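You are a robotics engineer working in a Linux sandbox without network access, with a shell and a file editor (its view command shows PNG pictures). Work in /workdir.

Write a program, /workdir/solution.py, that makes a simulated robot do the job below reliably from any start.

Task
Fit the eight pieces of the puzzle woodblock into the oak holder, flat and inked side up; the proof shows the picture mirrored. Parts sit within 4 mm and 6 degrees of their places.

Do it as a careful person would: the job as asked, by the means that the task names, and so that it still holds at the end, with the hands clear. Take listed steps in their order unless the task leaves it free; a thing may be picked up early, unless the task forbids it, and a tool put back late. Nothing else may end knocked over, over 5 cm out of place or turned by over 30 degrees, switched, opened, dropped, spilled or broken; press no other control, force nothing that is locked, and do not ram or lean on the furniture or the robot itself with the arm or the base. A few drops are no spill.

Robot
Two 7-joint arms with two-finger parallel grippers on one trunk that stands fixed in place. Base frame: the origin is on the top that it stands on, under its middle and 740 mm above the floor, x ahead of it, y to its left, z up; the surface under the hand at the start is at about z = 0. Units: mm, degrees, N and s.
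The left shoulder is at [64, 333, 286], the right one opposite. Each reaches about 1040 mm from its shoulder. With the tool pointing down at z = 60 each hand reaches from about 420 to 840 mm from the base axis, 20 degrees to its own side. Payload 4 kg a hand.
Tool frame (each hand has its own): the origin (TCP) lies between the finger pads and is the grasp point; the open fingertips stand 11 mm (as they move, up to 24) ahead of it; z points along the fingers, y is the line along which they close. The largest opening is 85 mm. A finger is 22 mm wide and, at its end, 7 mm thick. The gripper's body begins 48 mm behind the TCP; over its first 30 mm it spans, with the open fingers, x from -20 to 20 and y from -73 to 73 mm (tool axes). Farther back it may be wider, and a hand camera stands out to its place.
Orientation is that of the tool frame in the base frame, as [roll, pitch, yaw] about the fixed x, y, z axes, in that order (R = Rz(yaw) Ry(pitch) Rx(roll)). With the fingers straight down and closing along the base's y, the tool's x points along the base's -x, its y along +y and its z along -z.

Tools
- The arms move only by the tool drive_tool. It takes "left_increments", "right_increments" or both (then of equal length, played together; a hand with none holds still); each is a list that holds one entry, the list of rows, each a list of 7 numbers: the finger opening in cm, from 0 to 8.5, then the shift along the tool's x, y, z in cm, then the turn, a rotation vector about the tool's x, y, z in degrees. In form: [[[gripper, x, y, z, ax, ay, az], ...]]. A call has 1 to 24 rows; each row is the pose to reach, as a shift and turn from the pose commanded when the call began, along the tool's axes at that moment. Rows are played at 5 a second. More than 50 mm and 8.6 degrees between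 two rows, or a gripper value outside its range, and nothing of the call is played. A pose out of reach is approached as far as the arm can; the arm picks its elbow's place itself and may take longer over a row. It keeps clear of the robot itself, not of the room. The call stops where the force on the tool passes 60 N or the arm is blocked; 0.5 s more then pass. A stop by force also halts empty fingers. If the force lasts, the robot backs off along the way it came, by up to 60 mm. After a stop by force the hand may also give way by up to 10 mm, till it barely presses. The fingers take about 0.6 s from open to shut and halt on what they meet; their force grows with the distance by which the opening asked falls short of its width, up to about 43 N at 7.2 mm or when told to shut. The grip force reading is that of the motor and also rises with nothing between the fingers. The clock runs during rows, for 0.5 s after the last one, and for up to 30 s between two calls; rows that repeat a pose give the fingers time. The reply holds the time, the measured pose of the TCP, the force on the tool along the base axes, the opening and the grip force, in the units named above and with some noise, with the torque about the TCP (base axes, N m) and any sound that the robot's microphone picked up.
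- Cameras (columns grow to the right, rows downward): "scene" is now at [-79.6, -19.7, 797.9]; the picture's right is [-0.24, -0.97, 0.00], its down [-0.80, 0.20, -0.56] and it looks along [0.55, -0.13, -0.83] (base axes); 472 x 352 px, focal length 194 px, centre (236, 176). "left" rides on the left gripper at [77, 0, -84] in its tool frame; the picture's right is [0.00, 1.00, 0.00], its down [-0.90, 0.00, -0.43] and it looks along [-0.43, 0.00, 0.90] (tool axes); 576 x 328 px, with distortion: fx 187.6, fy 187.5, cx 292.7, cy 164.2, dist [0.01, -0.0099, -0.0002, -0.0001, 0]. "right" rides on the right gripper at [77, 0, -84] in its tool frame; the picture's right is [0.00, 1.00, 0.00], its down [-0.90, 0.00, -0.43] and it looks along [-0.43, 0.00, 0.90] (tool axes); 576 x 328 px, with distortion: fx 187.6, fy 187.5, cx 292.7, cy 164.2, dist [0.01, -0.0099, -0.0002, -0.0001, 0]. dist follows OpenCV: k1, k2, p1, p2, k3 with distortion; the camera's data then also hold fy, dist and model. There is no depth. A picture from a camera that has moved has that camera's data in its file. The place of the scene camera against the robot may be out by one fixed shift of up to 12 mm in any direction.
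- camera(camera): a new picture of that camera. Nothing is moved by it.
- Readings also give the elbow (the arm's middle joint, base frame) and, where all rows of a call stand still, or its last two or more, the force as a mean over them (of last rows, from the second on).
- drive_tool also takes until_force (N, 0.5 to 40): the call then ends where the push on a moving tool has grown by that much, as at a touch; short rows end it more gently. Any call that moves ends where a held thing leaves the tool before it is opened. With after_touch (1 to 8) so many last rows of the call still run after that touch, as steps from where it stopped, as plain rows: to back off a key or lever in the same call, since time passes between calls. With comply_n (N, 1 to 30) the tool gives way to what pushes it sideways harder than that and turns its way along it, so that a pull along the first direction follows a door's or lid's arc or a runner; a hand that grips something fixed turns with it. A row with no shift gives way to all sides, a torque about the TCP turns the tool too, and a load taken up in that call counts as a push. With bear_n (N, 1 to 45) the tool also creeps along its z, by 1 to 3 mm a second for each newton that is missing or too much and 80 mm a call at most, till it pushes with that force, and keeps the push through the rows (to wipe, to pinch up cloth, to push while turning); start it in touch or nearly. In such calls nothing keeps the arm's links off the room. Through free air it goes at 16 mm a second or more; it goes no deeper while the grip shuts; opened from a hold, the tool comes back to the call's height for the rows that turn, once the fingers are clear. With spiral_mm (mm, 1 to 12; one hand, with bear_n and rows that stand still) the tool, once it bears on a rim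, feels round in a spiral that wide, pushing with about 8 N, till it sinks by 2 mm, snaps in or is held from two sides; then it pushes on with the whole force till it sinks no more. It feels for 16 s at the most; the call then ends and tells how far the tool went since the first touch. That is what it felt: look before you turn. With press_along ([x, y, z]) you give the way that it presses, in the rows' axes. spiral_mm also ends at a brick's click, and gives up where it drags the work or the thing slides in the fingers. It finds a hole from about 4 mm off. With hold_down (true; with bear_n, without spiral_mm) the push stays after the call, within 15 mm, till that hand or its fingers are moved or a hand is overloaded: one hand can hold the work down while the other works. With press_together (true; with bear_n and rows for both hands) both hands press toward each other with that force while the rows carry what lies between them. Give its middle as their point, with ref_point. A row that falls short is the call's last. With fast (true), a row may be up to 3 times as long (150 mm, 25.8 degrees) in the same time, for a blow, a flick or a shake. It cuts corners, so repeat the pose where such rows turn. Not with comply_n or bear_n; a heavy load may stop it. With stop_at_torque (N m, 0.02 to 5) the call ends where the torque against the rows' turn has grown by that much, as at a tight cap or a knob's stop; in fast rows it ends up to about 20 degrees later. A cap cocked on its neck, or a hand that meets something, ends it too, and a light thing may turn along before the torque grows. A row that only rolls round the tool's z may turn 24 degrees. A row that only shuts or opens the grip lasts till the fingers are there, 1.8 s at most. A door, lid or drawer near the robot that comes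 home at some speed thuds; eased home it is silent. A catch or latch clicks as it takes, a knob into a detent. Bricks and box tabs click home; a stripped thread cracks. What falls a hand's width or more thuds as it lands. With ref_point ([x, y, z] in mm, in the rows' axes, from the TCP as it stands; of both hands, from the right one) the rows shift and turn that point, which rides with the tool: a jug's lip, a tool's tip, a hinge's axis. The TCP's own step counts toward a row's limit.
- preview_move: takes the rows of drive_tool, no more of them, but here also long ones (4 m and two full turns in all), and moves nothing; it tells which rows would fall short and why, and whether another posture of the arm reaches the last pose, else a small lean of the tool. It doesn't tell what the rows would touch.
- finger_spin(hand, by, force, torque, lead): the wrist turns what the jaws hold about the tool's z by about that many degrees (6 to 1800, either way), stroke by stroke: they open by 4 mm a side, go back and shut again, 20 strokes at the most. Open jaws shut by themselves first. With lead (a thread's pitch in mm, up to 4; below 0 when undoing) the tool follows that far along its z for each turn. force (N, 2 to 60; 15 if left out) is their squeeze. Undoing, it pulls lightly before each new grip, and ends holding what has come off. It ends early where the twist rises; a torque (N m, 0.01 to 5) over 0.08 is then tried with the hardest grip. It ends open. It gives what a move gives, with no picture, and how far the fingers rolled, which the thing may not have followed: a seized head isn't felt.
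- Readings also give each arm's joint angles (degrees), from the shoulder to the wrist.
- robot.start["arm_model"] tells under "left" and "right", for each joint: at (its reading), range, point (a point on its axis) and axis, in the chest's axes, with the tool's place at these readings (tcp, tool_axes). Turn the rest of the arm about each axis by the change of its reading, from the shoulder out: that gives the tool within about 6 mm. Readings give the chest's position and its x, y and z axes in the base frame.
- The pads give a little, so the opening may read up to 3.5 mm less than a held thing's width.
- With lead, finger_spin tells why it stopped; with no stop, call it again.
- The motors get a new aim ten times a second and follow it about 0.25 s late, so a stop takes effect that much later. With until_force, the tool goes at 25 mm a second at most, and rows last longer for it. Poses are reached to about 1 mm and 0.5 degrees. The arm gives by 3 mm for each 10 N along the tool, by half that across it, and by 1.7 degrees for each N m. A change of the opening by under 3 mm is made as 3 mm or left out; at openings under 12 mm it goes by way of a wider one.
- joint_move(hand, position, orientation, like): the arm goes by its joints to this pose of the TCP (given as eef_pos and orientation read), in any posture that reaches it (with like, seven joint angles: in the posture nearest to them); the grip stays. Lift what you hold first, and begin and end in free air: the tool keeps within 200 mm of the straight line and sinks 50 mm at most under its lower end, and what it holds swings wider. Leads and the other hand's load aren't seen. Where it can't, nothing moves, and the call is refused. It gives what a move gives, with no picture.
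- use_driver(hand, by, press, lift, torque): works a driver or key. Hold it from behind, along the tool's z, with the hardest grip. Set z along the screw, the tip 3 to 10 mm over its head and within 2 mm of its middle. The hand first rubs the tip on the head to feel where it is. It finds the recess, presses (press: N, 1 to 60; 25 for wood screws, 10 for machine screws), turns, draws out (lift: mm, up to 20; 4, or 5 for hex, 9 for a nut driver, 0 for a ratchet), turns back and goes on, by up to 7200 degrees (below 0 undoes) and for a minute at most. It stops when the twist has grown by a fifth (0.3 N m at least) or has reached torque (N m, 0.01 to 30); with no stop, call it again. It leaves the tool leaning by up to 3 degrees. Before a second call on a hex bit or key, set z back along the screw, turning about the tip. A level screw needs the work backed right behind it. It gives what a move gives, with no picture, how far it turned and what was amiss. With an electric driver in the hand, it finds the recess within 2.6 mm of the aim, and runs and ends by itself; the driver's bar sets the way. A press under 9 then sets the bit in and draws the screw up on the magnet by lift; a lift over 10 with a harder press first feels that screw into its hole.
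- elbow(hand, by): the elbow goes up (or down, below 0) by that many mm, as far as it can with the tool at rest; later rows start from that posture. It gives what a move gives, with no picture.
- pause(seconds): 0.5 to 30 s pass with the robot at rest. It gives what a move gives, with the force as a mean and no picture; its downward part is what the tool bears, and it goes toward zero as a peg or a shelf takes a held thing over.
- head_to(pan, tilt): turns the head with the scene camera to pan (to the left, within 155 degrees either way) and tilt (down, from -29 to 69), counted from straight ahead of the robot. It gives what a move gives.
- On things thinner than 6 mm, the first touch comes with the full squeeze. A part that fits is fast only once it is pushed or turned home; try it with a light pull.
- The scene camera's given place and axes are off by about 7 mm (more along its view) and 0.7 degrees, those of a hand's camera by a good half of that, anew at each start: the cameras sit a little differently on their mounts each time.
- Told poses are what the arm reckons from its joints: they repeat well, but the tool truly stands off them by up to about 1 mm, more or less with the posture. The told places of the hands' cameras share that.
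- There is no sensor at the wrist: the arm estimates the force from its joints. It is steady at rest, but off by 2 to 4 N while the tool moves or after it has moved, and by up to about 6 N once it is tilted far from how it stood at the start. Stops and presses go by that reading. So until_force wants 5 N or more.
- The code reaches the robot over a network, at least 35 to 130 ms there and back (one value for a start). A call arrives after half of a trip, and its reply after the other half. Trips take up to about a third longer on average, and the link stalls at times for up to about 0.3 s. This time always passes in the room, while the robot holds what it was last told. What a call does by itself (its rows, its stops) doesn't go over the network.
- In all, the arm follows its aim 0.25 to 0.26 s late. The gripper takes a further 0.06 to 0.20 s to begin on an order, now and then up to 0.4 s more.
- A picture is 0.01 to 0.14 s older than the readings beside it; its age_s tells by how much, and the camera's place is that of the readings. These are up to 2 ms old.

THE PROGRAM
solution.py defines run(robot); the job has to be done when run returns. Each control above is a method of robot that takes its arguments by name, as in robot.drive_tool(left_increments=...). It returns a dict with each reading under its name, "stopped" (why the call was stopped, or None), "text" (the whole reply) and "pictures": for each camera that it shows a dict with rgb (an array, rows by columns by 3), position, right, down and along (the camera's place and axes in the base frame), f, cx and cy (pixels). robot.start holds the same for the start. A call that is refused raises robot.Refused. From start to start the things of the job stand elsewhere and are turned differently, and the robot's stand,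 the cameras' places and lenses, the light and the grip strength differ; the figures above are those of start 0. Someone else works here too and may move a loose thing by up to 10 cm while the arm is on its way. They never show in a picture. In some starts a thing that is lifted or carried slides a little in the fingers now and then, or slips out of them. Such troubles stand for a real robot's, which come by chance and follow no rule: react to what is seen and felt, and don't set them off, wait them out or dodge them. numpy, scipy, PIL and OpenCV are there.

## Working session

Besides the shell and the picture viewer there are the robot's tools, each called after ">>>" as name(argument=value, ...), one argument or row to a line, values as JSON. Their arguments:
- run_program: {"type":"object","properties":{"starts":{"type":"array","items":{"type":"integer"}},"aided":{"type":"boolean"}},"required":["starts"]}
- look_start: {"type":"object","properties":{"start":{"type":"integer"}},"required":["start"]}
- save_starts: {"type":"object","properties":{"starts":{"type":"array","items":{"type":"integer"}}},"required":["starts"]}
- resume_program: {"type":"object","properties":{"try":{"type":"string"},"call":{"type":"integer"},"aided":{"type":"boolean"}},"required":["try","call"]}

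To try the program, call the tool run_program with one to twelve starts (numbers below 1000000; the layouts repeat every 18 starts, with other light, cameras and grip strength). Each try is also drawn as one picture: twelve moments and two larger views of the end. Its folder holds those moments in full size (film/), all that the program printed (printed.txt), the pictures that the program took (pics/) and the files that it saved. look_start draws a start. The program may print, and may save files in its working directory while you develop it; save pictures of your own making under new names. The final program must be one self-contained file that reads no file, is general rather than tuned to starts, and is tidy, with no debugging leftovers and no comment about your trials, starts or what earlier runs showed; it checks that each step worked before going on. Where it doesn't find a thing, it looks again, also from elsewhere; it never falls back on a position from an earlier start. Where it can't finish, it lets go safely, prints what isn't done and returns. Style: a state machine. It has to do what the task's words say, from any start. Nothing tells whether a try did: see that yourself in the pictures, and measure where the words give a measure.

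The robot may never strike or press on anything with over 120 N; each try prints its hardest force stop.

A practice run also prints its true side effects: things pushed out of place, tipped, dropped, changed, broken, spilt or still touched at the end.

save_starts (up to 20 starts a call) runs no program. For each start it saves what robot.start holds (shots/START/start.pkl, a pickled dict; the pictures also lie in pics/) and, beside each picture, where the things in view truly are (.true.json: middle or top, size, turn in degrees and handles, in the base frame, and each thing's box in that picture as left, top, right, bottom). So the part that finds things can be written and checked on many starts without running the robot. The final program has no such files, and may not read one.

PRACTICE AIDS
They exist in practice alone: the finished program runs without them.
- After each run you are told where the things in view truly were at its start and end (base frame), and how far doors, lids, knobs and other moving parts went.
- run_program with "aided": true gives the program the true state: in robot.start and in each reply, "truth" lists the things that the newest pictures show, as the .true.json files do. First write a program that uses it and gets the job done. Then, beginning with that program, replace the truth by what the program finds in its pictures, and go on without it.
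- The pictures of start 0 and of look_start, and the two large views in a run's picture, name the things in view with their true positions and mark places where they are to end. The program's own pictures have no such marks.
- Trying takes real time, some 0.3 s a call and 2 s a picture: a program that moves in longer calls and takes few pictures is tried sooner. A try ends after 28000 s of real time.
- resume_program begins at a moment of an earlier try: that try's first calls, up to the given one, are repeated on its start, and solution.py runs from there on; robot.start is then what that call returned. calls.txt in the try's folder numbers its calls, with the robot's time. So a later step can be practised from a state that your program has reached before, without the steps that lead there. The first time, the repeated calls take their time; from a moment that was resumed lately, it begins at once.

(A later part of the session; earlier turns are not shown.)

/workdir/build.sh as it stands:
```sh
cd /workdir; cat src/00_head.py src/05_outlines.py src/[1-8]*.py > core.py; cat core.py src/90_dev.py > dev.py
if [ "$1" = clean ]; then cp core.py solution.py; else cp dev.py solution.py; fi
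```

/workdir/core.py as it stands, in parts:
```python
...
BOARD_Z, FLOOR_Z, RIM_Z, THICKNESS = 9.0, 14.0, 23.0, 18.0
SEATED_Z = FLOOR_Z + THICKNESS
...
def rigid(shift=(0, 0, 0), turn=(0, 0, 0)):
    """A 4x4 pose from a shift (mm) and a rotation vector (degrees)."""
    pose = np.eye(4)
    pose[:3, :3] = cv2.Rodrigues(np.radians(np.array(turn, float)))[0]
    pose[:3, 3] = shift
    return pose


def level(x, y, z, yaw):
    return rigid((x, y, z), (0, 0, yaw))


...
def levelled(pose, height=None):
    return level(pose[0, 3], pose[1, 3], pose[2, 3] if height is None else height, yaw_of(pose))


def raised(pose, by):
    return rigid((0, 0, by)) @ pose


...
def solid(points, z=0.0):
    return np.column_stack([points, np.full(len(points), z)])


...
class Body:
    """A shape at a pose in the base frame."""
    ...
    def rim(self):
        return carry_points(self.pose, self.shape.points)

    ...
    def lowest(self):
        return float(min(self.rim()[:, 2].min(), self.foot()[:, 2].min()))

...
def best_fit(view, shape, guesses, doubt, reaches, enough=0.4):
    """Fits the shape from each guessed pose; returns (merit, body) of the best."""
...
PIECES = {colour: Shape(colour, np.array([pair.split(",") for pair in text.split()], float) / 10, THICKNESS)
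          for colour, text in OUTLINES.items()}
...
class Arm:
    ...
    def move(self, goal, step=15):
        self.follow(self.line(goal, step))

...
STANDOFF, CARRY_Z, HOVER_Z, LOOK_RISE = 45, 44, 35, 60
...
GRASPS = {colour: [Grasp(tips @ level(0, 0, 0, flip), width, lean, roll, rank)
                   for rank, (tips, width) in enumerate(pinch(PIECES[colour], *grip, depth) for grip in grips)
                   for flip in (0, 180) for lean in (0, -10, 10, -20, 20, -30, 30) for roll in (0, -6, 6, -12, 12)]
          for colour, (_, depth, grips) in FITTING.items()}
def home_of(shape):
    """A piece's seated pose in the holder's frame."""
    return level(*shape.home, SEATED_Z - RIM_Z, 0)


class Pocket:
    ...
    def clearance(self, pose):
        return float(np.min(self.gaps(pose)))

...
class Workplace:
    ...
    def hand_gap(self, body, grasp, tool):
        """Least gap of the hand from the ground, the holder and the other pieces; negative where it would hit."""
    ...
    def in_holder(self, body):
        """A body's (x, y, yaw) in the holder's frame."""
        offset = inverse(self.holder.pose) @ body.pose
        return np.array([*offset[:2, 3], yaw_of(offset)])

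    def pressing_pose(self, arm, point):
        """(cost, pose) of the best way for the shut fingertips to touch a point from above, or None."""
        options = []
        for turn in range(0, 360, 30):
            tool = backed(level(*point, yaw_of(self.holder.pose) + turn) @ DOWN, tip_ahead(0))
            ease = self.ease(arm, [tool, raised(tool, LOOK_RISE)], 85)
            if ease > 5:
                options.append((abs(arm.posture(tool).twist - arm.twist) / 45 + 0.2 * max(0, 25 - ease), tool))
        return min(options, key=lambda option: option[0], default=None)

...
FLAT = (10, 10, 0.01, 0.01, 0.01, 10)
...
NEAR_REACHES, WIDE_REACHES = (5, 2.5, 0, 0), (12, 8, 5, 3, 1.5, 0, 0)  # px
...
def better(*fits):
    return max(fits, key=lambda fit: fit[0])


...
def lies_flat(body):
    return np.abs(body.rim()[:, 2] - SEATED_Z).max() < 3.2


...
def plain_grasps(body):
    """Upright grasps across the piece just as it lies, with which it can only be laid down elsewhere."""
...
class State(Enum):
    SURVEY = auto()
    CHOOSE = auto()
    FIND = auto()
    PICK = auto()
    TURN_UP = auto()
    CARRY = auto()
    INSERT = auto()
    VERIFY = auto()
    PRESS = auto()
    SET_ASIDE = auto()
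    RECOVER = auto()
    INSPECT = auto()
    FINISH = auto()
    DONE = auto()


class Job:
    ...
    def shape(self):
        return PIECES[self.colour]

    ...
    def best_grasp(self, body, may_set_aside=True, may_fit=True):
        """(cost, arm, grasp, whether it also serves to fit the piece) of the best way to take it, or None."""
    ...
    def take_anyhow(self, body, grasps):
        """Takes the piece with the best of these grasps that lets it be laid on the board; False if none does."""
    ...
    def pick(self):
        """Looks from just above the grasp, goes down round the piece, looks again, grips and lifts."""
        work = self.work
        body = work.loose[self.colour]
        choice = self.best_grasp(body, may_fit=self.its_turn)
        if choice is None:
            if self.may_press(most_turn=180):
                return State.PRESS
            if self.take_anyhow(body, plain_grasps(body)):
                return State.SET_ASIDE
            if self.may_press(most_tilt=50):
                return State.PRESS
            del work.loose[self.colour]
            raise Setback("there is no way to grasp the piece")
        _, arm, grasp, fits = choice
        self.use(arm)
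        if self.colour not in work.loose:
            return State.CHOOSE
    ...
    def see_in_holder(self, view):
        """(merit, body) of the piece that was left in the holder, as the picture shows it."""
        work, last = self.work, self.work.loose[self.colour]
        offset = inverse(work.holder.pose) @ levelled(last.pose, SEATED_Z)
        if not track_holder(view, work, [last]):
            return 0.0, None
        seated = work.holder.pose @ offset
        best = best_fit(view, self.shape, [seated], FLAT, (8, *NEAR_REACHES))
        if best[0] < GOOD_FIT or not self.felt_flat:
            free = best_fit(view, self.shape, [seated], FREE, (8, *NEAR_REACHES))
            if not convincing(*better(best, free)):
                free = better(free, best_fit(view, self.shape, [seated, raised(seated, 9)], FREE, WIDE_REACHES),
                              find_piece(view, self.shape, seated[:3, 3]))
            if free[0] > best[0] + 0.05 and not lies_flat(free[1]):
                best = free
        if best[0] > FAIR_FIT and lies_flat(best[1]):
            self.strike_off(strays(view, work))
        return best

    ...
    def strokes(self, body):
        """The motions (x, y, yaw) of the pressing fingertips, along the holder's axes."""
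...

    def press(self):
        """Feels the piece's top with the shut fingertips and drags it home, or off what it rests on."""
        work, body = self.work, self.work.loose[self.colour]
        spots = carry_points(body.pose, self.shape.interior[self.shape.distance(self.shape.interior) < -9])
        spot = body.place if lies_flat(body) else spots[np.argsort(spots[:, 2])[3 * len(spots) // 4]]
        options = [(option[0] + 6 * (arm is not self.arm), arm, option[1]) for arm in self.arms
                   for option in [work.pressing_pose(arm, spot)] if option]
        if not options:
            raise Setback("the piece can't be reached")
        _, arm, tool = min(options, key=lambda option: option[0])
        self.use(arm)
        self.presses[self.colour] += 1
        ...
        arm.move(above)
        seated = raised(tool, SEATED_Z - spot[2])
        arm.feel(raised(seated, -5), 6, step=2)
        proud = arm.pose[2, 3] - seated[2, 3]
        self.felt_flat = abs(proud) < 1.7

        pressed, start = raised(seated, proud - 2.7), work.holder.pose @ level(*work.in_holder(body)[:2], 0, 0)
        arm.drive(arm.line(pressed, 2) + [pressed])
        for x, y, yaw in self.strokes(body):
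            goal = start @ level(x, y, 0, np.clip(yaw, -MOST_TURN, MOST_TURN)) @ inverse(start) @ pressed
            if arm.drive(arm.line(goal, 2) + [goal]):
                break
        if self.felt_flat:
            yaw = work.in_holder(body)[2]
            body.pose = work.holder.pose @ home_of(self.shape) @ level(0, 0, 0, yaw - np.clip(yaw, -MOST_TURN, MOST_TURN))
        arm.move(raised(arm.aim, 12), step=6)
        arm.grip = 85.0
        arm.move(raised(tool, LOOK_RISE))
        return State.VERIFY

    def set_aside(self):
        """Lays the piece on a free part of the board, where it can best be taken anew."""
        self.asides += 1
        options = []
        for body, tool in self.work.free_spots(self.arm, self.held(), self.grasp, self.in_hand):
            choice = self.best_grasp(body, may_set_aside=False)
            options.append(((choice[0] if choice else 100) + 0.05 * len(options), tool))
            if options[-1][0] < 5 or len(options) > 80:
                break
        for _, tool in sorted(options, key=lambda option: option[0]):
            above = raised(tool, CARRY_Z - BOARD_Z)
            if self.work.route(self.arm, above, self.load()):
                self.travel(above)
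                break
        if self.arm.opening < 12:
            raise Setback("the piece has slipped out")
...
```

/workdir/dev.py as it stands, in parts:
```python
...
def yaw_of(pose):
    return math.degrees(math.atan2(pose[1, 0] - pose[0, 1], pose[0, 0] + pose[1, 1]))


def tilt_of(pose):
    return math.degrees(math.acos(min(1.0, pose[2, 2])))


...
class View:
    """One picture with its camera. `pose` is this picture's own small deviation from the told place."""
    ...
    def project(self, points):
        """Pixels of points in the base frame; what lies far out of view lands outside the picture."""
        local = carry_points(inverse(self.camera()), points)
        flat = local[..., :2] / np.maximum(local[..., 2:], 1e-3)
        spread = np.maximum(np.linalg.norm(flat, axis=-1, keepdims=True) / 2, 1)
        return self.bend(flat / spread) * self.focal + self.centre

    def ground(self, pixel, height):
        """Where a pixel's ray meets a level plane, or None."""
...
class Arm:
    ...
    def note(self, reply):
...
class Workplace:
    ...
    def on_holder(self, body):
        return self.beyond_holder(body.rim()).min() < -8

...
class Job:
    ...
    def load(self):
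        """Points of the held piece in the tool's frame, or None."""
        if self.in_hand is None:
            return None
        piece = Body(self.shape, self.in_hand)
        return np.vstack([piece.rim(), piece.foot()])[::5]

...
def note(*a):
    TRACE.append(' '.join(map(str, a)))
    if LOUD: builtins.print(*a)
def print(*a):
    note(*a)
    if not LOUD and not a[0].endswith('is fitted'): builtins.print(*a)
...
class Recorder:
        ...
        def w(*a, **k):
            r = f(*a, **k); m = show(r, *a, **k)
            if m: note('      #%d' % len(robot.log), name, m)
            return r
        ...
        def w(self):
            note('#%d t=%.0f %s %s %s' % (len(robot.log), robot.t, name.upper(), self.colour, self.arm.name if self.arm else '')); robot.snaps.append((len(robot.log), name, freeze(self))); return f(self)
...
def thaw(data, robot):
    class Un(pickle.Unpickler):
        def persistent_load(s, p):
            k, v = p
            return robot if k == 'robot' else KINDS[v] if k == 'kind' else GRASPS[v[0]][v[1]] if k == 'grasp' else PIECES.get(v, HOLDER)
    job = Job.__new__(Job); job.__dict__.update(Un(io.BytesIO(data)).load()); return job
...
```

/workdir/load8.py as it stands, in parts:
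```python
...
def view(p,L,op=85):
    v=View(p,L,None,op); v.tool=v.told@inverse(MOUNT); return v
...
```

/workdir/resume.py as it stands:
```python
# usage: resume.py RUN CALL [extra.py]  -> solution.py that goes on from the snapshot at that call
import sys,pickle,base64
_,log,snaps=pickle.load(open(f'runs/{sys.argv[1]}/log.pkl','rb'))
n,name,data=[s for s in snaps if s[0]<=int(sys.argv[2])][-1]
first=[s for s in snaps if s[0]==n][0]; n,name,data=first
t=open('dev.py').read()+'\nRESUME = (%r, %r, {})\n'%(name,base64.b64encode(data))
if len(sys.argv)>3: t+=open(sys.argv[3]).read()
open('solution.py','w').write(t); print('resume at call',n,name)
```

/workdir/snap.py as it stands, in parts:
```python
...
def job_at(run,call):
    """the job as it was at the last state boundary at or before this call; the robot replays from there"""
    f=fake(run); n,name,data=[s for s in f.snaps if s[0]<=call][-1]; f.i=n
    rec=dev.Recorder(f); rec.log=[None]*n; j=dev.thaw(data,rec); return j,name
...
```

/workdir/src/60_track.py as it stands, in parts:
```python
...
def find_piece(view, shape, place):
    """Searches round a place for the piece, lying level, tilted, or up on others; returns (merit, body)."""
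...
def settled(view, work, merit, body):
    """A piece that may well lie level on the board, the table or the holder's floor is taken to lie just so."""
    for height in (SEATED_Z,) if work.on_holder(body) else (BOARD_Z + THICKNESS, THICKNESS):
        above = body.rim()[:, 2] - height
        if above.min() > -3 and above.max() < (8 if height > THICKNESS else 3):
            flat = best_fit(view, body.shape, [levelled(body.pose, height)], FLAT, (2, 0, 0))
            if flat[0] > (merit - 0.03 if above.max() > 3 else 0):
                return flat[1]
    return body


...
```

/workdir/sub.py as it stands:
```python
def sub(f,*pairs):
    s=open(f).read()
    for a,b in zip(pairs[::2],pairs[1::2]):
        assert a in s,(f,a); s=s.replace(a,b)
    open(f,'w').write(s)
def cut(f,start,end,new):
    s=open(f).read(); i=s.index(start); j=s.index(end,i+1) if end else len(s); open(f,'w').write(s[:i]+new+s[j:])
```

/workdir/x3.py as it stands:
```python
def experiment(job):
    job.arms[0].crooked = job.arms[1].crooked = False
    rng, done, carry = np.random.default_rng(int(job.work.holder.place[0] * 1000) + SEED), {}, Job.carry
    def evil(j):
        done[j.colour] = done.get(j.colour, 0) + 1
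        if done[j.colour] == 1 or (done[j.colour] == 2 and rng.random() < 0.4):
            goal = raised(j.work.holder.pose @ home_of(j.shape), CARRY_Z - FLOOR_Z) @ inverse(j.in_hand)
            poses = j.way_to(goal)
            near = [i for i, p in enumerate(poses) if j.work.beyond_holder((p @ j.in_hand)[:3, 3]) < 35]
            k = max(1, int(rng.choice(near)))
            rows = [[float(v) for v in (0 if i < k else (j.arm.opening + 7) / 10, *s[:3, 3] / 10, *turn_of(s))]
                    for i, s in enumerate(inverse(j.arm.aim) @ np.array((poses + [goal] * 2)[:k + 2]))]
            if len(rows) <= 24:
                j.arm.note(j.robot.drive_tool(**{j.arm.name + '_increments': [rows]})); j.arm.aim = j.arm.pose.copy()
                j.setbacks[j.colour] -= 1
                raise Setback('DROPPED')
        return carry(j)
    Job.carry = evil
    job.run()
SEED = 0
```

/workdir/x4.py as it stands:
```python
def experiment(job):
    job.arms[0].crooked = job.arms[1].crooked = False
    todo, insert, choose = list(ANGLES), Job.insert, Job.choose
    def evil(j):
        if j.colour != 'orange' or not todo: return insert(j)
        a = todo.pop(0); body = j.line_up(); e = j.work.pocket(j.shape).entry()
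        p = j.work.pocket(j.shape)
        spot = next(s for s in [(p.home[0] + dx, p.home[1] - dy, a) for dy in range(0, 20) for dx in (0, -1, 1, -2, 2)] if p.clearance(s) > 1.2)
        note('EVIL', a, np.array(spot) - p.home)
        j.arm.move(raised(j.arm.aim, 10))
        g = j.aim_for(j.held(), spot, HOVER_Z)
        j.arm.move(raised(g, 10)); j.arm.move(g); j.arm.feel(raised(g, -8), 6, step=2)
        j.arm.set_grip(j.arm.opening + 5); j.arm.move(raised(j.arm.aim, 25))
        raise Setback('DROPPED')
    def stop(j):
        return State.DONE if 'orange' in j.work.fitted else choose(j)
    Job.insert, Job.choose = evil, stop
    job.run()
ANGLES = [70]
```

```bash
cd /workdir && export OMP_NUM_THREADS=1 && cp v/src_a/60_track.py v/src_a/70_job.py src/ && grep -n "GLARE" src/*.py && python - <<'E'
from sub import sub
sub('src/50_plan.py','''    def pressing_pose(self, arm, point):
''','''    def way_out(self, body):
        """For a piece on the holder's floor: a slide (x, y, 0) that gives the fingers more room round it, or None."""
        def merit(slide):
            pose = rigid(self.holder.pose[:3, :3] @ slide) @ levelled(body.pose, SEATED_Z)
            gaps = [self.hand_gap(body, grasp, pose @ grasp.tool)
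                    for grasp in GRASPS[body.shape.colour] if not (grasp.lean or grasp.roll)]
            return min(4, max(gaps)) - 0.04 * np.linalg.norm(slide)

        pocket, at = self.pocket(body.shape), self.in_holder(body)
        if np.abs(body.rim()[:, 2] - SEATED_Z).max() > 5 or pocket.clearance(at) < -3:
            return None
        least = min(0, pocket.clearance(at)) - 1
        best = max((slide for slide in solid(np.mgrid[-40:41:4, -40:41:4].reshape(2, -1).T)
                    if all(pocket.clearance(at + part * slide) > least for part in np.linspace(1, 0.1, 10))), key=merit)
        return best if merit(best) > merit(np.zeros(3)) + 1 else None

    def pressing_pose(self, arm, point):
''')
sub('src/70_job.py','''    PRESS = auto()
''','''    PRESS = auto()
    SLIDE_OUT = auto()
''','''        if choice is None:
            if self.take_anyhow(body, plain_grasps(body)):
''','''        if choice is None:
            if self.presses[self.colour] < self.MOST_PRESSES and work.way_out(body) is not None:
                return State.SLIDE_OUT
            if self.take_anyhow(body, plain_grasps(body)):
''','''            if free[0] > best[0] + 0.05 and not lies_flat(free[1]):
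                best = free
''','''            if free[0] > best[0] + 0.05 and lies_flat(free[1]):
                best = better(best, best_fit(view, self.shape, [levelled(free[1].pose, SEATED_Z)], FLAT, NEAR_REACHES))
            elif free[0] > best[0] + 0.05:
                best = free
''','''    def press(self):
        """Feels the piece's top with the shut fingertips and drags it home, or off what it rests on."""
        work, body = self.work, self.work.loose[self.colour]
        spots =''','''    def drag(self, body, strokes):
        """Feels the piece's top with the shut fingertips, presses on it and moves them as strokes(body) tells."""
        work = self.work
        spots =''','''        for x, y, yaw in self.strokes(body):
''','''        for x, y, yaw in strokes(body):
''','''        if self.felt_flat:
            body.pose = work.holder.pose @ home_of(self.shape)
        arm.move(raised(arm.aim, 12), step=6)
        arm.grip = 85.0
        arm.move(raised(tool, LOOK_RISE))
        return State.VERIFY
''','''        arm.move(raised(arm.aim, 12), step=6)
        arm.grip = 85.0
        arm.move(raised(tool, LOOK_RISE))

    def press(self):
        """Drags the piece home, or off what it rests on."""
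        body = self.work.loose[self.colour]
        self.drag(body, self.strokes)
        if self.felt_flat:
            body.pose = self.work.holder.pose @ home_of(self.shape)
        return State.VERIFY

    def slide_out(self):
        """Drags a piece that lies hemmed in on the holder's floor to where the fingers get round it."""
        work = self.work
        body = work.loose.pop(self.colour)
        slide, work.hints[self.colour] = work.way_out(body), [body.place]
        self.drag(body, lambda _: [slide])
        return State.CHOOSE
''')
E
sh build.sh; awk 'length>120' core.py; cat > t23.py <<'E'
from snap import *
from builtins import print
import time
job,_=job_at('031_start76',154); w=job.work; sh=PIECES['orange']; p=w.pocket(sh)
job.colour='orange'
for a in range(-180,180,20):
    spot=next(s for s in [(p.home[0]+dx,p.home[1]-dy,a) for dy in range(0,20) for dx in (0,-1,1,-2,2)] if p.clearance(s)>0.3)
    b=Body(sh,w.holder.pose@level(spot[0],spot[1],SEATED_Z-RIM_Z,a)); out=[]
    t=time.time()
    for k in range(4):
        c=job.best_grasp(b)
        if c: out.append('grasp %.1f'%c[0]); break
        s=w.way_out(b)
        if s is None: out.append('stuck'); break
        out.append(str(s[:2])); b=Body(sh,rigid(w.holder.pose[:3,:3]@s)@b.pose)
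    print(a,(np.array(spot)-p.home)[:2],out,'%.1fs'%(time.time()-t))
E
python t23.py
```

```text
src/00_head.py:45:GLARE = {"orange": (8, 0), "yellow": (4, 0), "pink": (-8, 8)}
src/20_vision.py:69:            drift, scatter = (amount * self.glare for amount in GLARE.get(colour, (0, 0)))
-180 [ 0. -2.] ['[ -8. -24.]', 'grasp 3.4'] 0.8s
-160 [ 0. -2.] ['[ -4. -32.]', 'grasp 6.2'] 0.9s
-140 [ 0. -2.] ['[-16. -20.]', 'grasp 4.1'] 0.9s
-120 [-1. -2.] ['[ -4. -24.]', 'grasp 5.2'] 0.9s
-100 [ 2. -2.] ['[-20. -24.]', 'grasp 3.6'] 0.9s
-80 [ 0. -2.] ['[  8. -28.]', 'grasp 5.2'] 0.9s
-60 [ 0. -1.] ['[  0. -24.]', 'grasp 4.2'] 0.9s
-40 [1. 0.] ['[  8. -32.]', 'grasp 4.5'] 0.8s
-20 [0. 0.] ['[ -8. -24.]', 'grasp 7.3'] 0.9s
0 [0. 0.] ['[  0. -28.]', 'grasp 0.9'] 0.8s
20 [0. 0.] ['[  0. -32.]', 'grasp 5.4'] 0.9s
40 [-1.  0.] ['[-12. -28.]', 'grasp 15.6'] 1.3s
60 [-1. -1.] ['[-12. -24.]', 'grasp 2.2'] 0.8s
80 [-2. -1.] ['[-12. -28.]', 'grasp 3.3'] 0.9s
100 [-2. -2.] ['[ 16. -28.]', 'grasp 4.6'] 0.9s
120 [ 0. -3.] ['[-12. -20.]', 'grasp 4.1'] 0.9s
140 [ 0. -2.] ['[-16. -28.]', 'grasp 4.8'] 0.9s
160 [ 0. -2.] ['[  0. -24.]', 'grasp 7.2'] 0.9s
```

```bash
cd /workdir && sed -i 's/^ANGLES = .*/ANGLES = [70, -120, 160]/' x4.py && python resume.py 031_start76 154 x4.py
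```

```text
resume at call 154 insert
```

>>> resume_program(
  try="031_start76",
  call=154,
)

```text
start 76: the program ran to its end; ended at 401 s after 131 calls; force stops 0; side effects: none; picture: runs/034_start76/film.png
truly, at the start (base frame, mm): orange woodblock piece middle [333.0, 285.0, 18.0], turned 111.0 degrees; yellow woodblock piece middle [291.0, 420.0, 18.0], turned 28.0 degrees; pink woodblock piece middle [392.0, -70.0, 18.0], turned 93.0 degrees; green woodblock piece middle [412.0, 513.0, 15.0], turned 180.0 degrees; purple woodblock piece middle [488.0, -260.0, 20.0], turned 16.0 degrees; teal woodblock piece middle [459.0, 359.0, 18.0], turned -90.0 degrees; blue woodblock piece middle [470.0, -197.0, 18.0], turned 178.0 degrees; red woodblock piece middle [280.0, -272.0, 18.0], turned -159.0 degrees; woodblock proof middle [600.0, 10.0, 120.0], turned -90.0 degrees; oak block holder middle [340.0, 110.0, 16.0], turned -90.0 degrees; woodblock work board middle [360.0, 110.0, 5.0], turned -90.0 degrees
truly, at the end (base frame, mm): orange woodblock piece middle [362.0, 106.0, 23.0], turned -90.0 degrees; yellow woodblock piece middle [382.0, 158.0, 23.0], turned -90.0 degrees; pink woodblock piece middle [378.0, 71.0, 23.0], turned -90.0 degrees; green woodblock piece middle [412.0, 513.0, 15.0], turned 180.0 degrees; purple woodblock piece middle [489.0, -260.0, 20.0], turned 16.0 degrees; teal woodblock piece middle [459.0, 359.0, 18.0], turned -90.0 degrees; blue woodblock piece middle [292.0, 78.0, 23.0], turned -89.0 degrees; red woodblock piece middle [295.0, 155.0, 23.0], turned -90.0 degrees; oak block holder middle [340.0, 110.0, 16.0], turned -90.0 degrees; woodblock work board middle [360.0, 110.0,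 5.0], turned -90.0 degrees; woodblock proof middle [600.0, 10.0, 120.0], turned -90.0 degrees
INSERT orange: DROPPED
PICK orange: the piece has moved
PICK orange: the piece has moved
INSERT orange: DROPPED
INSERT orange: DROPPED
```

```bash
cd /workdir && d=$(ls -d runs/034*); grep -v -E "best_fit|CHOOSE|FIND|stop:|see_over" $d/trace.txt | cut -c1-150 | head -70
```

```text
EVIL 70 [-2. -2. 70.]
      #7 feel left 0.0 z 59.4
INSERT orange: DROPPED
#9 t=233 RECOVER orange left
      #13 observe orange(363.4 111.3 44.4 yaw -22.6 tilt 5.4)
#13 t=237 PICK orange left
      #13 best_grasp cost 0.3 left lean 0 roll 0 w 48.8 at [-0.16  0.  ] fits True twist 108
      #15 observe orange(363.8 111.5 43.9 yaw -22.4 tilt 4.1)
      #17 feel left 0.0 z 57.7
PICK orange: the piece has moved
#18 t=242 RECOVER orange left
      #21 observe orange(363.5 110.4 43.0 yaw -21.7 tilt 3.2)
#21 t=245 PICK orange left
      #21 best_grasp cost 0.3 left lean 0 roll 0 w 48.8 at [-0.16  0.  ] fits True twist 102
      #23 observe orange(363.2 112.4 43.5 yaw -21.8 tilt 2.9)
      #25 feel left 0.0 z 58.2
PICK orange: the piece has moved
#26 t=250 RECOVER orange left
      #29 observe orange(358.8 107.6 32.0 yaw -21.8 tilt 0.0)
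#29 t=253 PICK orange left
      #29 best_grasp none
#29 t=253 SLIDE_OUT orange left
      #32 feel left 5.0 z 56.0
      #38 observe orange(335.0 108.0 32.0 yaw -21.7 tilt 0.0)
#38 t=268 PICK orange left
      #38 best_grasp cost 1.5 left lean 0 roll 0 w 43.5 at [-0.23  0.66] fits True twist 36
      #40 observe orange(335.2 107.8 32.0 yaw -21.9 tilt 0.0)
      #42 feel left 0.0 z 46.8
#46 t=276 CARRY orange left
EVIL -120 [   0.   -3. -120.]
      #55 feel left 0.0 z 59.9
INSERT orange: DROPPED
#57 t=293 RECOVER orange left
      #61 observe orange(359.2 107.9 32.0 yaw 149.6 tilt 0.0)
#61 t=297 PICK orange left
      #61 best_grasp none
#61 t=297 SLIDE_OUT orange left
      #64 feel left 4.8 z 55.8
      #70 observe orange(336.1 107.8 32.0 yaw 149.4 tilt 0.0) teal(462.2 348.8 27.0 yaw -89.7 tilt 0.0)
#70 t=312 PICK orange left
      #70 best_grasp cost 4.8 left lean 0 roll 0 w 43.5 at [-0.23  0.66] fits True twist -153
      #73 observe orange(336.2 108.1 32.0 yaw 149.3 tilt 0.0)
      #75 feel left 0.0 z 47.3
#79 t=324 CARRY orange left
EVIL 160 [ -2.  -6. 160.]
      #88 feel left 0.0 z 60.4
INSERT orange: DROPPED
#90 t=344 RECOVER orange left
      #95 observe orange(357.3 107.4 32.0 yaw 72.0 tilt 0.0)
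#95 t=350 PICK orange left
      #95 best_grasp none
#95 t=350 SLIDE_OUT orange left
      #98 feel left 4.7 z 55.7
      #104 observe orange(338.5 106.6 32.0 yaw 71.8 tilt 0.0)
#104 t=365 PICK orange left
      #104 best_grasp cost 7.7 left lean 0 roll 0 w 48.8 at [-0.6  -0.13] fits True twist 33
      #106 observe orange(338.0 106.7 32.0 yaw 72.0 tilt 0.0)
      #108 feel left 0.0 z 46.6
#112 t=374 CARRY orange left
#113 t=379 INSERT orange left
      #117 feel left 4.0 z 53.6
#121 t=389 VERIFY orange left
      #122 see_in_holder merit 0.97 [ -0.92 -10.53   0.54] z 32.0..32.0 felt False holder (339.4 109.3 23.0 yaw -90.0 tilt 0.0)
#122 t=389 PRESS orange left
      #125 feel left 4.7 z 55.7
#130 t=401 VERIFY orange left
      #131 see_in_holder merit 0.93 [ 0.34  0.33 -0.04] z 32.0..32.0 felt True holder (339.6 109.3 23.0 yaw -90.0 tilt 0.0)
orange is fitted
```

```bash
cd /workdir && export OMP_NUM_THREADS=1 && sh build.sh && grep -E "^ +#(13|15|18|21|23|26|29) " runs/034_start76/trace.txt | cut -c1-150; ls runs/034_start76/pics/*.png | head -12; python - <<'E'
import cv2, numpy as np, glob
fs=sorted(glob.glob('runs/034_start76/pics/*_left.png'))
fs=[f for f in fs if not f.endswith('000_left.png')][2:8]
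print(fs)
ims=[cv2.imread(f)[30:300,110:480] for f in fs]
cv2.imwrite('v/a.png',np.vstack([np.hstack(ims[i:i+3]) for i in (0,3)]))
E
```

```text
      #13 best_fit teal n1 r5 merit 0.00 
      #13 observe orange(363.4 111.3 44.4 yaw -22.6 tilt 5.4)
      #13 best_grasp cost 0.3 left lean 0 roll 0 w 48.8 at [-0.16  0.  ] fits True twist 108
      #15 observe orange(363.8 111.5 43.9 yaw -22.4 tilt 4.1)
      #18 best_fit orange n1 r6 merit 0.63 (364.4 113.9 43.9 yaw -23.8 tilt 4.1)
      #18 best_fit orange n1 r6 merit 0.74 (362.6 111.8 39.2 yaw -23.7 tilt 3.4)
      #21 best_fit teal n1 r5 merit 0.00 
      #21 observe orange(363.5 110.4 43.0 yaw -21.7 tilt 3.2)
      #21 best_grasp cost 0.3 left lean 0 roll 0 w 48.8 at [-0.16  0.  ] fits True twist 102
      #23 observe orange(363.2 112.4 43.5 yaw -21.8 tilt 2.9)
      #26 best_fit orange n1 r6 merit 0.62 (363.9 114.4 43.5 yaw -22.7 tilt 2.9)
      #26 best_fit orange n1 r6 merit 0.74 (362.7 112.4 39.5 yaw -23.1 tilt 2.8)
      #29 best_fit teal n1 r5 merit 0.00 
      #29 observe orange(358.8 107.6 32.0 yaw -21.8 tilt 0.0)
      #29 best_grasp none
runs/034_start76/pics/185_left.png
runs/034_start76/pics/187_left.png
runs/034_start76/pics/198_left.png
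runs/034_start76/pics/200_left.png
runs/034_start76/pics/204_left.png
runs/034_start76/pics/207_left.png
runs/034_start76/pics/209_left.png
runs/034_start76/pics/212_left.png
runs/034_start76/pics/216_left.png
runs/034_start76/pics/226_left.png
runs/034_start76/pics/228_left.png
runs/034_start76/pics/231_left.png
['runs/034_start76/pics/198_left.png', 'runs/034_start76/pics/200_left.png', 'runs/034_start76/pics/204_left.png', 'runs/034_start76/pics/207_left.png', 'runs/034_start76/pics/209_left.png', 'runs/034_start76/pics/212_left.png']
```

View /workdir/v/a.png

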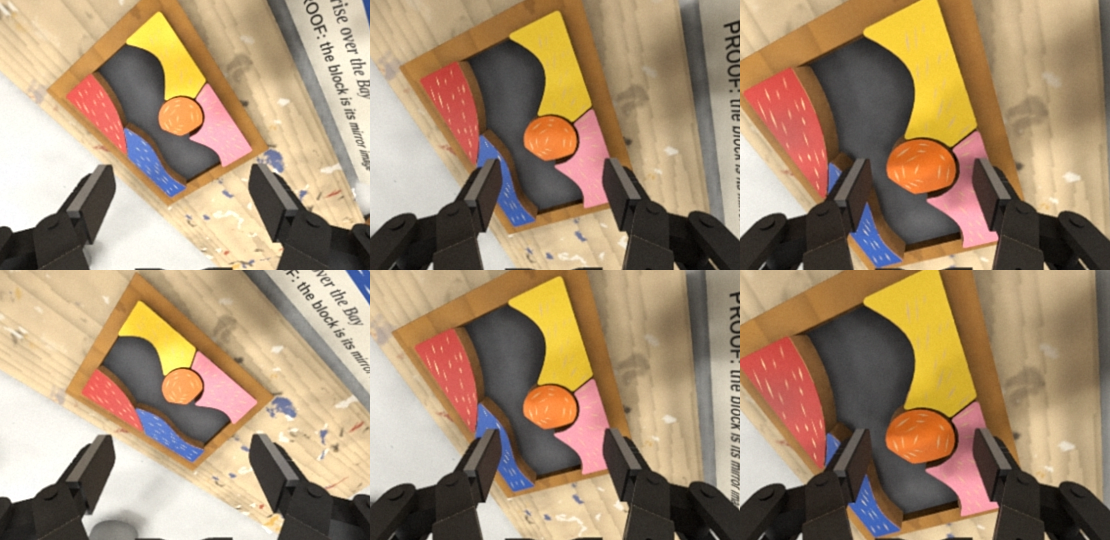

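```bash
cd /workdir && export OMP_NUM_THREADS=1 && python - <<'E'
from sub import sub
sub('src/60_track.py','''    """A piece that may well lie level on the board, the table or the holder's floor is taken to lie just so."""
    for height''','''    """A piece that may well lie level on the board, the table or the holder's floor is taken to lie just so."""
    sunk = view.ground(view.project(body.place), SEATED_Z)
    if sunk is not None and work.on_holder(body) and tilt_of(body.pose) < 12:
        flat = best_fit(view, body.shape, [level(*sunk, yaw_of(body.pose))], FLAT, (2, 0, 0))
        if flat[0] > merit - 0.05 and work.pocket(body.shape).clearance(work.in_holder(flat[1])) > -1.5:
            return flat[1]
    for height''')
E
sh build.sh; cat > t24.py <<'E'
from snap import *
from builtins import print
import dev, glob, json
def pic(f):
    d=json.load(open(f[:-4]+'.json')); d['rgb']=cv2.imread(f)[...,::-1].copy(); return d
_,log,snaps=pickle.load(open('runs/034_start76/log.pkl','rb'))
for call,n in ((13,198),(15,200),(21,207),(23,209),(29,216)):
    data=[s for s in snaps if s[0]<call][-1][2]
    j=dev.thaw(data,None); arm=j.arms[0]
    arm.note([x[2] for x in log[:call] if x[0]!='camera'][-1])
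    v=View(pic(f'runs/034_start76/pics/{n}_left.png'),arm.lens,arm.pose,arm.opening)
    sh=PIECES['orange']; w=j.work
    m,b=find_piece(v,sh,np.array([360,107,32.]))
    sunk=v.ground(v.project(b.place),SEATED_Z)
    f=best_fit(v,sh,[level(*sunk,yaw_of(b.pose))],FLAT,(2,0,0))
    print(call,'free %.2f'%m,b.place,'tilt %.1f'%tilt_of(b.pose),'flat %.2f'%f[0],f[1].place,'clear %.1f'%w.pocket(sh).clearance(w.in_holder(f[1])),'->',settled(v,w,m,b).place)
E
python t24.py
```

```text
13 free 0.89 [363.39 111.26  44.27] tilt 5.4 flat 0.81 [359.51 107.62  32.  ] clear 1.6 -> [363.39 111.26  44.27]
15 free 0.96 [359.59 107.55  32.8 ] tilt 0.9 flat 0.95 [359.43 107.14  32.  ] clear 2.1 -> [359.43 107.14  32.  ]
21 free 0.88 [363.42 110.45  43.09] tilt 2.8 flat 0.79 [359.52 107.79  32.  ] clear 1.4 -> [363.42 110.45  43.09]
23 free 0.96 [359.49 108.01  33.56] tilt 1.2 flat 0.96 [359.14 107.33  32.  ] clear 1.9 -> [359.14 107.33  32.  ]
29 free 0.94 [358.86 107.1   31.57] tilt 4.4 flat 0.94 [358.82 107.61  32.  ] clear 1.8 -> [358.82 107.61  32.  ]
```

```bash
cd /workdir && export OMP_NUM_THREADS=1 && python - <<'E'
from sub import sub
sub('src/60_track.py','''    """A piece that may well lie level on the board, the table or the holder's floor is taken to lie just so."""
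    sunk = view.ground(view.project(body.place), SEATED_Z)
    if sunk is not None and work.on_holder(body) and tilt_of(body.pose) < 12:
        flat = best_fit(view, body.shape, [level(*sunk, yaw_of(body.pose))], FLAT, (2, 0, 0))
        if flat[0] > merit - 0.05 and work.pocket(body.shape).clearance(work.in_holder(flat[1])) > -1.5:
            return flat[1]
''','''    """A piece that may well lie level on the board, the table or the holder's floor is taken to lie just so.

    So is one that seems to float over a free part of that floor.
    """
    sunk = view.ground(view.project(body.place), SEATED_Z)
    if sunk is not None and work.on_holder(body) and tilt_of(body.pose) < 12 and body.lowest() > FLOOR_Z + 3:
        flat = best_fit(view, body.shape, [level(*sunk, yaw_of(body.pose))], FLAT, (2, 0, 0))
        if flat[0] > merit - 0.15 and work.pocket(body.shape).clearance(work.in_holder(flat[1])) > -1.5:
            return flat[1]
''')
E
sh build.sh; python t24.py; awk 'length>120' core.py; diff <(cat v/clean_a.py) core.py
```

```text
13 free 0.89 [363.39 111.26  44.27] tilt 5.4 flat 0.81 [359.51 107.62  32.  ] clear 1.6 -> [359.51 107.62  32.  ]
15 free 0.96 [359.59 107.55  32.8 ] tilt 0.9 flat 0.95 [359.43 107.14  32.  ] clear 2.1 -> [359.43 107.14  32.  ]
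21 free 0.88 [363.42 110.45  43.09] tilt 2.8 flat 0.79 [359.52 107.79  32.  ] clear 1.4 -> [359.52 107.79  32.  ]
23 free 0.96 [359.49 108.01  33.56] tilt 1.2 flat 0.96 [359.14 107.33  32.  ] clear 1.9 -> [359.15 107.36  32.  ]
29 free 0.94 [358.86 107.1   31.57] tilt 4.4 flat 0.94 [358.82 107.61  32.  ] clear 1.8 -> [358.8  107.59  32.  ]
44,45c44,45
< # How far over-exposure raises a hue, in degrees.
< GLARE_DRIFT = {"orange": 8, "yellow": 4}
---
> # How far over-exposure raises a hue and widens its spread, in degrees.
> GLARE = {"orange": (8, 0), "yellow": (4, 0), "pink": (-8, 8)}
317,318c317,319
<             expected = hue + rise * (s - 0.7) + GLARE_DRIFT.get(colour, 0) * self.glare
<             self.masks[colour, sheen] = np.float32((np.abs(wrap(h - expected)) < spread) & (v > darkest)
---
>             drift, scatter = (amount * self.glare for amount in GLARE.get(colour, (0, 0)))
>             expected = hue + rise * (s - 0.7) + drift
>             self.masks[colour, sheen] = np.float32((np.abs(wrap(h - expected)) < spread + scatter) & (v > darkest)
979a981,996
>     def way_out(self, body):
>         """For a piece on the holder's floor: a slide (x, y, 0) that gives the fingers more room round it, or None."""
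>         def merit(slide):
>             pose = rigid(self.holder.pose[:3, :3] @ slide) @ levelled(body.pose, SEATED_Z)
>             gaps = [self.hand_gap(body, grasp, pose @ grasp.tool)
>                     for grasp in GRASPS[body.shape.colour] if not (grasp.lean or grasp.roll)]
>             return min(4, max(gaps)) - 0.04 * np.linalg.norm(slide)
> 
>         pocket, at = self.pocket(body.shape), self.in_holder(body)
>         if np.abs(body.rim()[:, 2] - SEATED_Z).max() > 5 or pocket.clearance(at) < -3:
>             return None
>         least = min(0, pocket.clearance(at)) - 1
>         best = max((slide for slide in solid(np.mgrid[-40:41:4, -40:41:4].reshape(2, -1).T)
>                     if all(pocket.clearance(at + part * slide) > least for part in np.linspace(1, 0.1, 10))), key=merit)
>         return best if merit(best) > merit(np.zeros(3)) + 1 else None
> 
1076c1093,1101
<     """A piece that may well lie level on the board, the table or the holder's floor is taken to lie just so."""
---
>     """A piece that may well lie level on the board, the table or the holder's floor is taken to lie just so.
> 
>     So is one that seems to float over a free part of that floor.
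>     """
>     sunk = view.ground(view.project(body.place), SEATED_Z)
>     if sunk is not None and work.on_holder(body) and tilt_of(body.pose) < 12 and body.lowest() > FLOOR_Z + 3:
>         flat = best_fit(view, body.shape, [level(*sunk, yaw_of(body.pose))], FLAT, (2, 0, 0))
>         if flat[0] > merit - 0.15 and work.pocket(body.shape).clearance(work.in_holder(flat[1])) > -1.5:
>             return flat[1]
1356a1382
>     SLIDE_OUT = auto()
1693a1720,1721
>             if self.presses[self.colour] < self.MOST_PRESSES and work.way_out(body) is not None:
>                 return State.SLIDE_OUT
1807c1835,1837
<             if free[0] > best[0] + 0.05 and not lies_flat(free[1]):
---
>             if free[0] > best[0] + 0.05 and lies_flat(free[1]):
>                 best = better(best, best_fit(view, self.shape, [levelled(free[1].pose, SEATED_Z)], FLAT, NEAR_REACHES))
>             elif free[0] > best[0] + 0.05:
1846,1848c1876,1878
<     def press(self):
<         """Feels the piece's top with the shut fingertips and drags it home, or off what it rests on."""
<         work, body = self.work, self.work.loose[self.colour]
---
>     def drag(self, body, strokes):
>         """Feels the piece's top with the shut fingertips, presses on it and moves them as strokes(body) tells."""
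>         work = self.work
1869c1899
<         for x, y, yaw in self.strokes(body):
---
>         for x, y, yaw in strokes(body):
1873,1874d1902
<         if self.felt_flat:
<             body.pose = work.holder.pose @ home_of(self.shape)
1877a1906,1912
> 
>     def press(self):
>         """Drags the piece home, or off what it rests on."""
>         body = self.work.loose[self.colour]
>         self.drag(body, self.strokes)
>         if self.felt_flat:
>             body.pose = self.work.holder.pose @ home_of(self.shape)
1878a1914,1921
> 
>     def slide_out(self):
>         """Drags a piece that lies hemmed in on the holder's floor to where the fingers get round it."""
>         work = self.work
>         body = work.loose.pop(self.colour)
>         slide, work.hints[self.colour] = work.way_out(body), [body.place]
>         self.drag(body, lambda _: [slide])
>         return State.CHOOSE
```

```bash
cd /workdir && sed -i 's/^SEED = .*/SEED = 7/' x3.py && grep -m3 -E "^#[0-9]+ .*(CARRY|PICK)" runs/031_start79/trace.txt; c=$(grep -m1 -E "^#[0-9]+ .*CARRY" runs/031_start79/trace.txt | sed 's/^#\([0-9]*\).*/\1/'); python resume.py 031_start79 $c x3.py
```

```text
#17 t=36 PICK red left
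#36 t=70 CARRY red right
#56 t=97 PICK blue right
resume at call 36 carry
```

>>> resume_program(
  try="031_start79",
  call=36,
)

```text
start 79: the program ran to its end; ended at 668 s after 448 calls; force stops 0; side effects: none; picture: runs/035_start79/film.png
truly, at the start (base frame, mm): orange woodblock piece middle [377.0, 587.0, 18.0], turned 8.0 degrees; yellow woodblock piece middle [296.0, 397.0, 18.0], turned -67.0 degrees; pink woodblock piece middle [351.0, -20.0, 18.0], turned -178.0 degrees; green woodblock piece middle [283.0, 510.0, 18.0], turned -112.0 degrees; purple woodblock piece middle [473.0, -163.0, 18.0], turned 72.0 degrees; teal woodblock piece middle [433.0, 406.0, 18.0], turned 41.0 degrees; blue woodblock piece middle [217.0, -37.0, 17.0], turned 46.0 degrees; red woodblock piece middle [342.0, -103.0, 18.0], turned 171.0 degrees; woodblock proof middle [600.0, 110.0, 120.0], turned -90.0 degrees; paint pail lid middle [778.0, 707.0, 171.0], turned 12.0 degrees; titanium white pail handle middle [789.0, 657.0, 105.0], turned to 126.0 degrees (shut -126.0, open 126.0); oak block holder middle [340.0, 210.0, 16.0], turned -90.0 degrees; woodblock work board middle [360.0, 210.0, 5.0], turned -90.0 degrees; paint pail middle [778.0, 707.0, 88.0], turned 12.0 degrees; painted card cut-out middle [835.0, 518.0, 6.0], turned 104.0 degrees
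truly, at the end (base frame, mm): orange woodblock piece middle [363.0, 206.0, 23.0], turned -90.0 degrees; yellow woodblock piece middle [382.0, 257.0, 23.0], turned -90.0 degrees; pink woodblock piece middle [379.0, 171.0, 23.0], turned -90.0 degrees; green woodblock piece middle [356.0, 253.0, 23.0], turned -89.0 degrees; purple woodblock piece middle [350.0, 163.0, 23.0], turned -89.0 degrees; teal woodblock piece middle [316.0, 210.0, 23.0], turned -90.0 degrees; blue woodblock piece middle [292.0, 178.0, 23.0], turned -90.0 degrees; red woodblock piece middle [295.0, 255.0, 23.0], turned -90.0 degrees
truly, parts that move: titanium white pail handle turns from -126 (shut) to 126 (open) degrees: 126 at the start, 126 to 126 on the way, 126 at the end
CARRY red: DROPPED
CARRY blue: DROPPED
CARRY blue: DROPPED
CARRY pink: DROPPED
CARRY pink: DROPPED
CARRY yellow: DROPPED
CARRY yellow: DROPPED
CARRY orange: DROPPED
CARRY green: DROPPED
CARRY purple: DROPPED
CARRY purple: DROPPED
CARRY teal: DROPPED
All eight pieces lie in the holder.
```

```bash
cd /workdir && sh build.sh clean && cmp solution.py core.py && awk 'length>120' solution.py | wc -l && grep -c -E "open\(|pickle|truth|trace|RESUME|experiment" solution.py; tail -3 solution.py; md5sum solution.py; cp solution.py v/clean_b.py
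```

```text
0
0

def run(robot):
    Job(robot).run()
af80c094b895cc760a2b5229296c8add  solution.py
```

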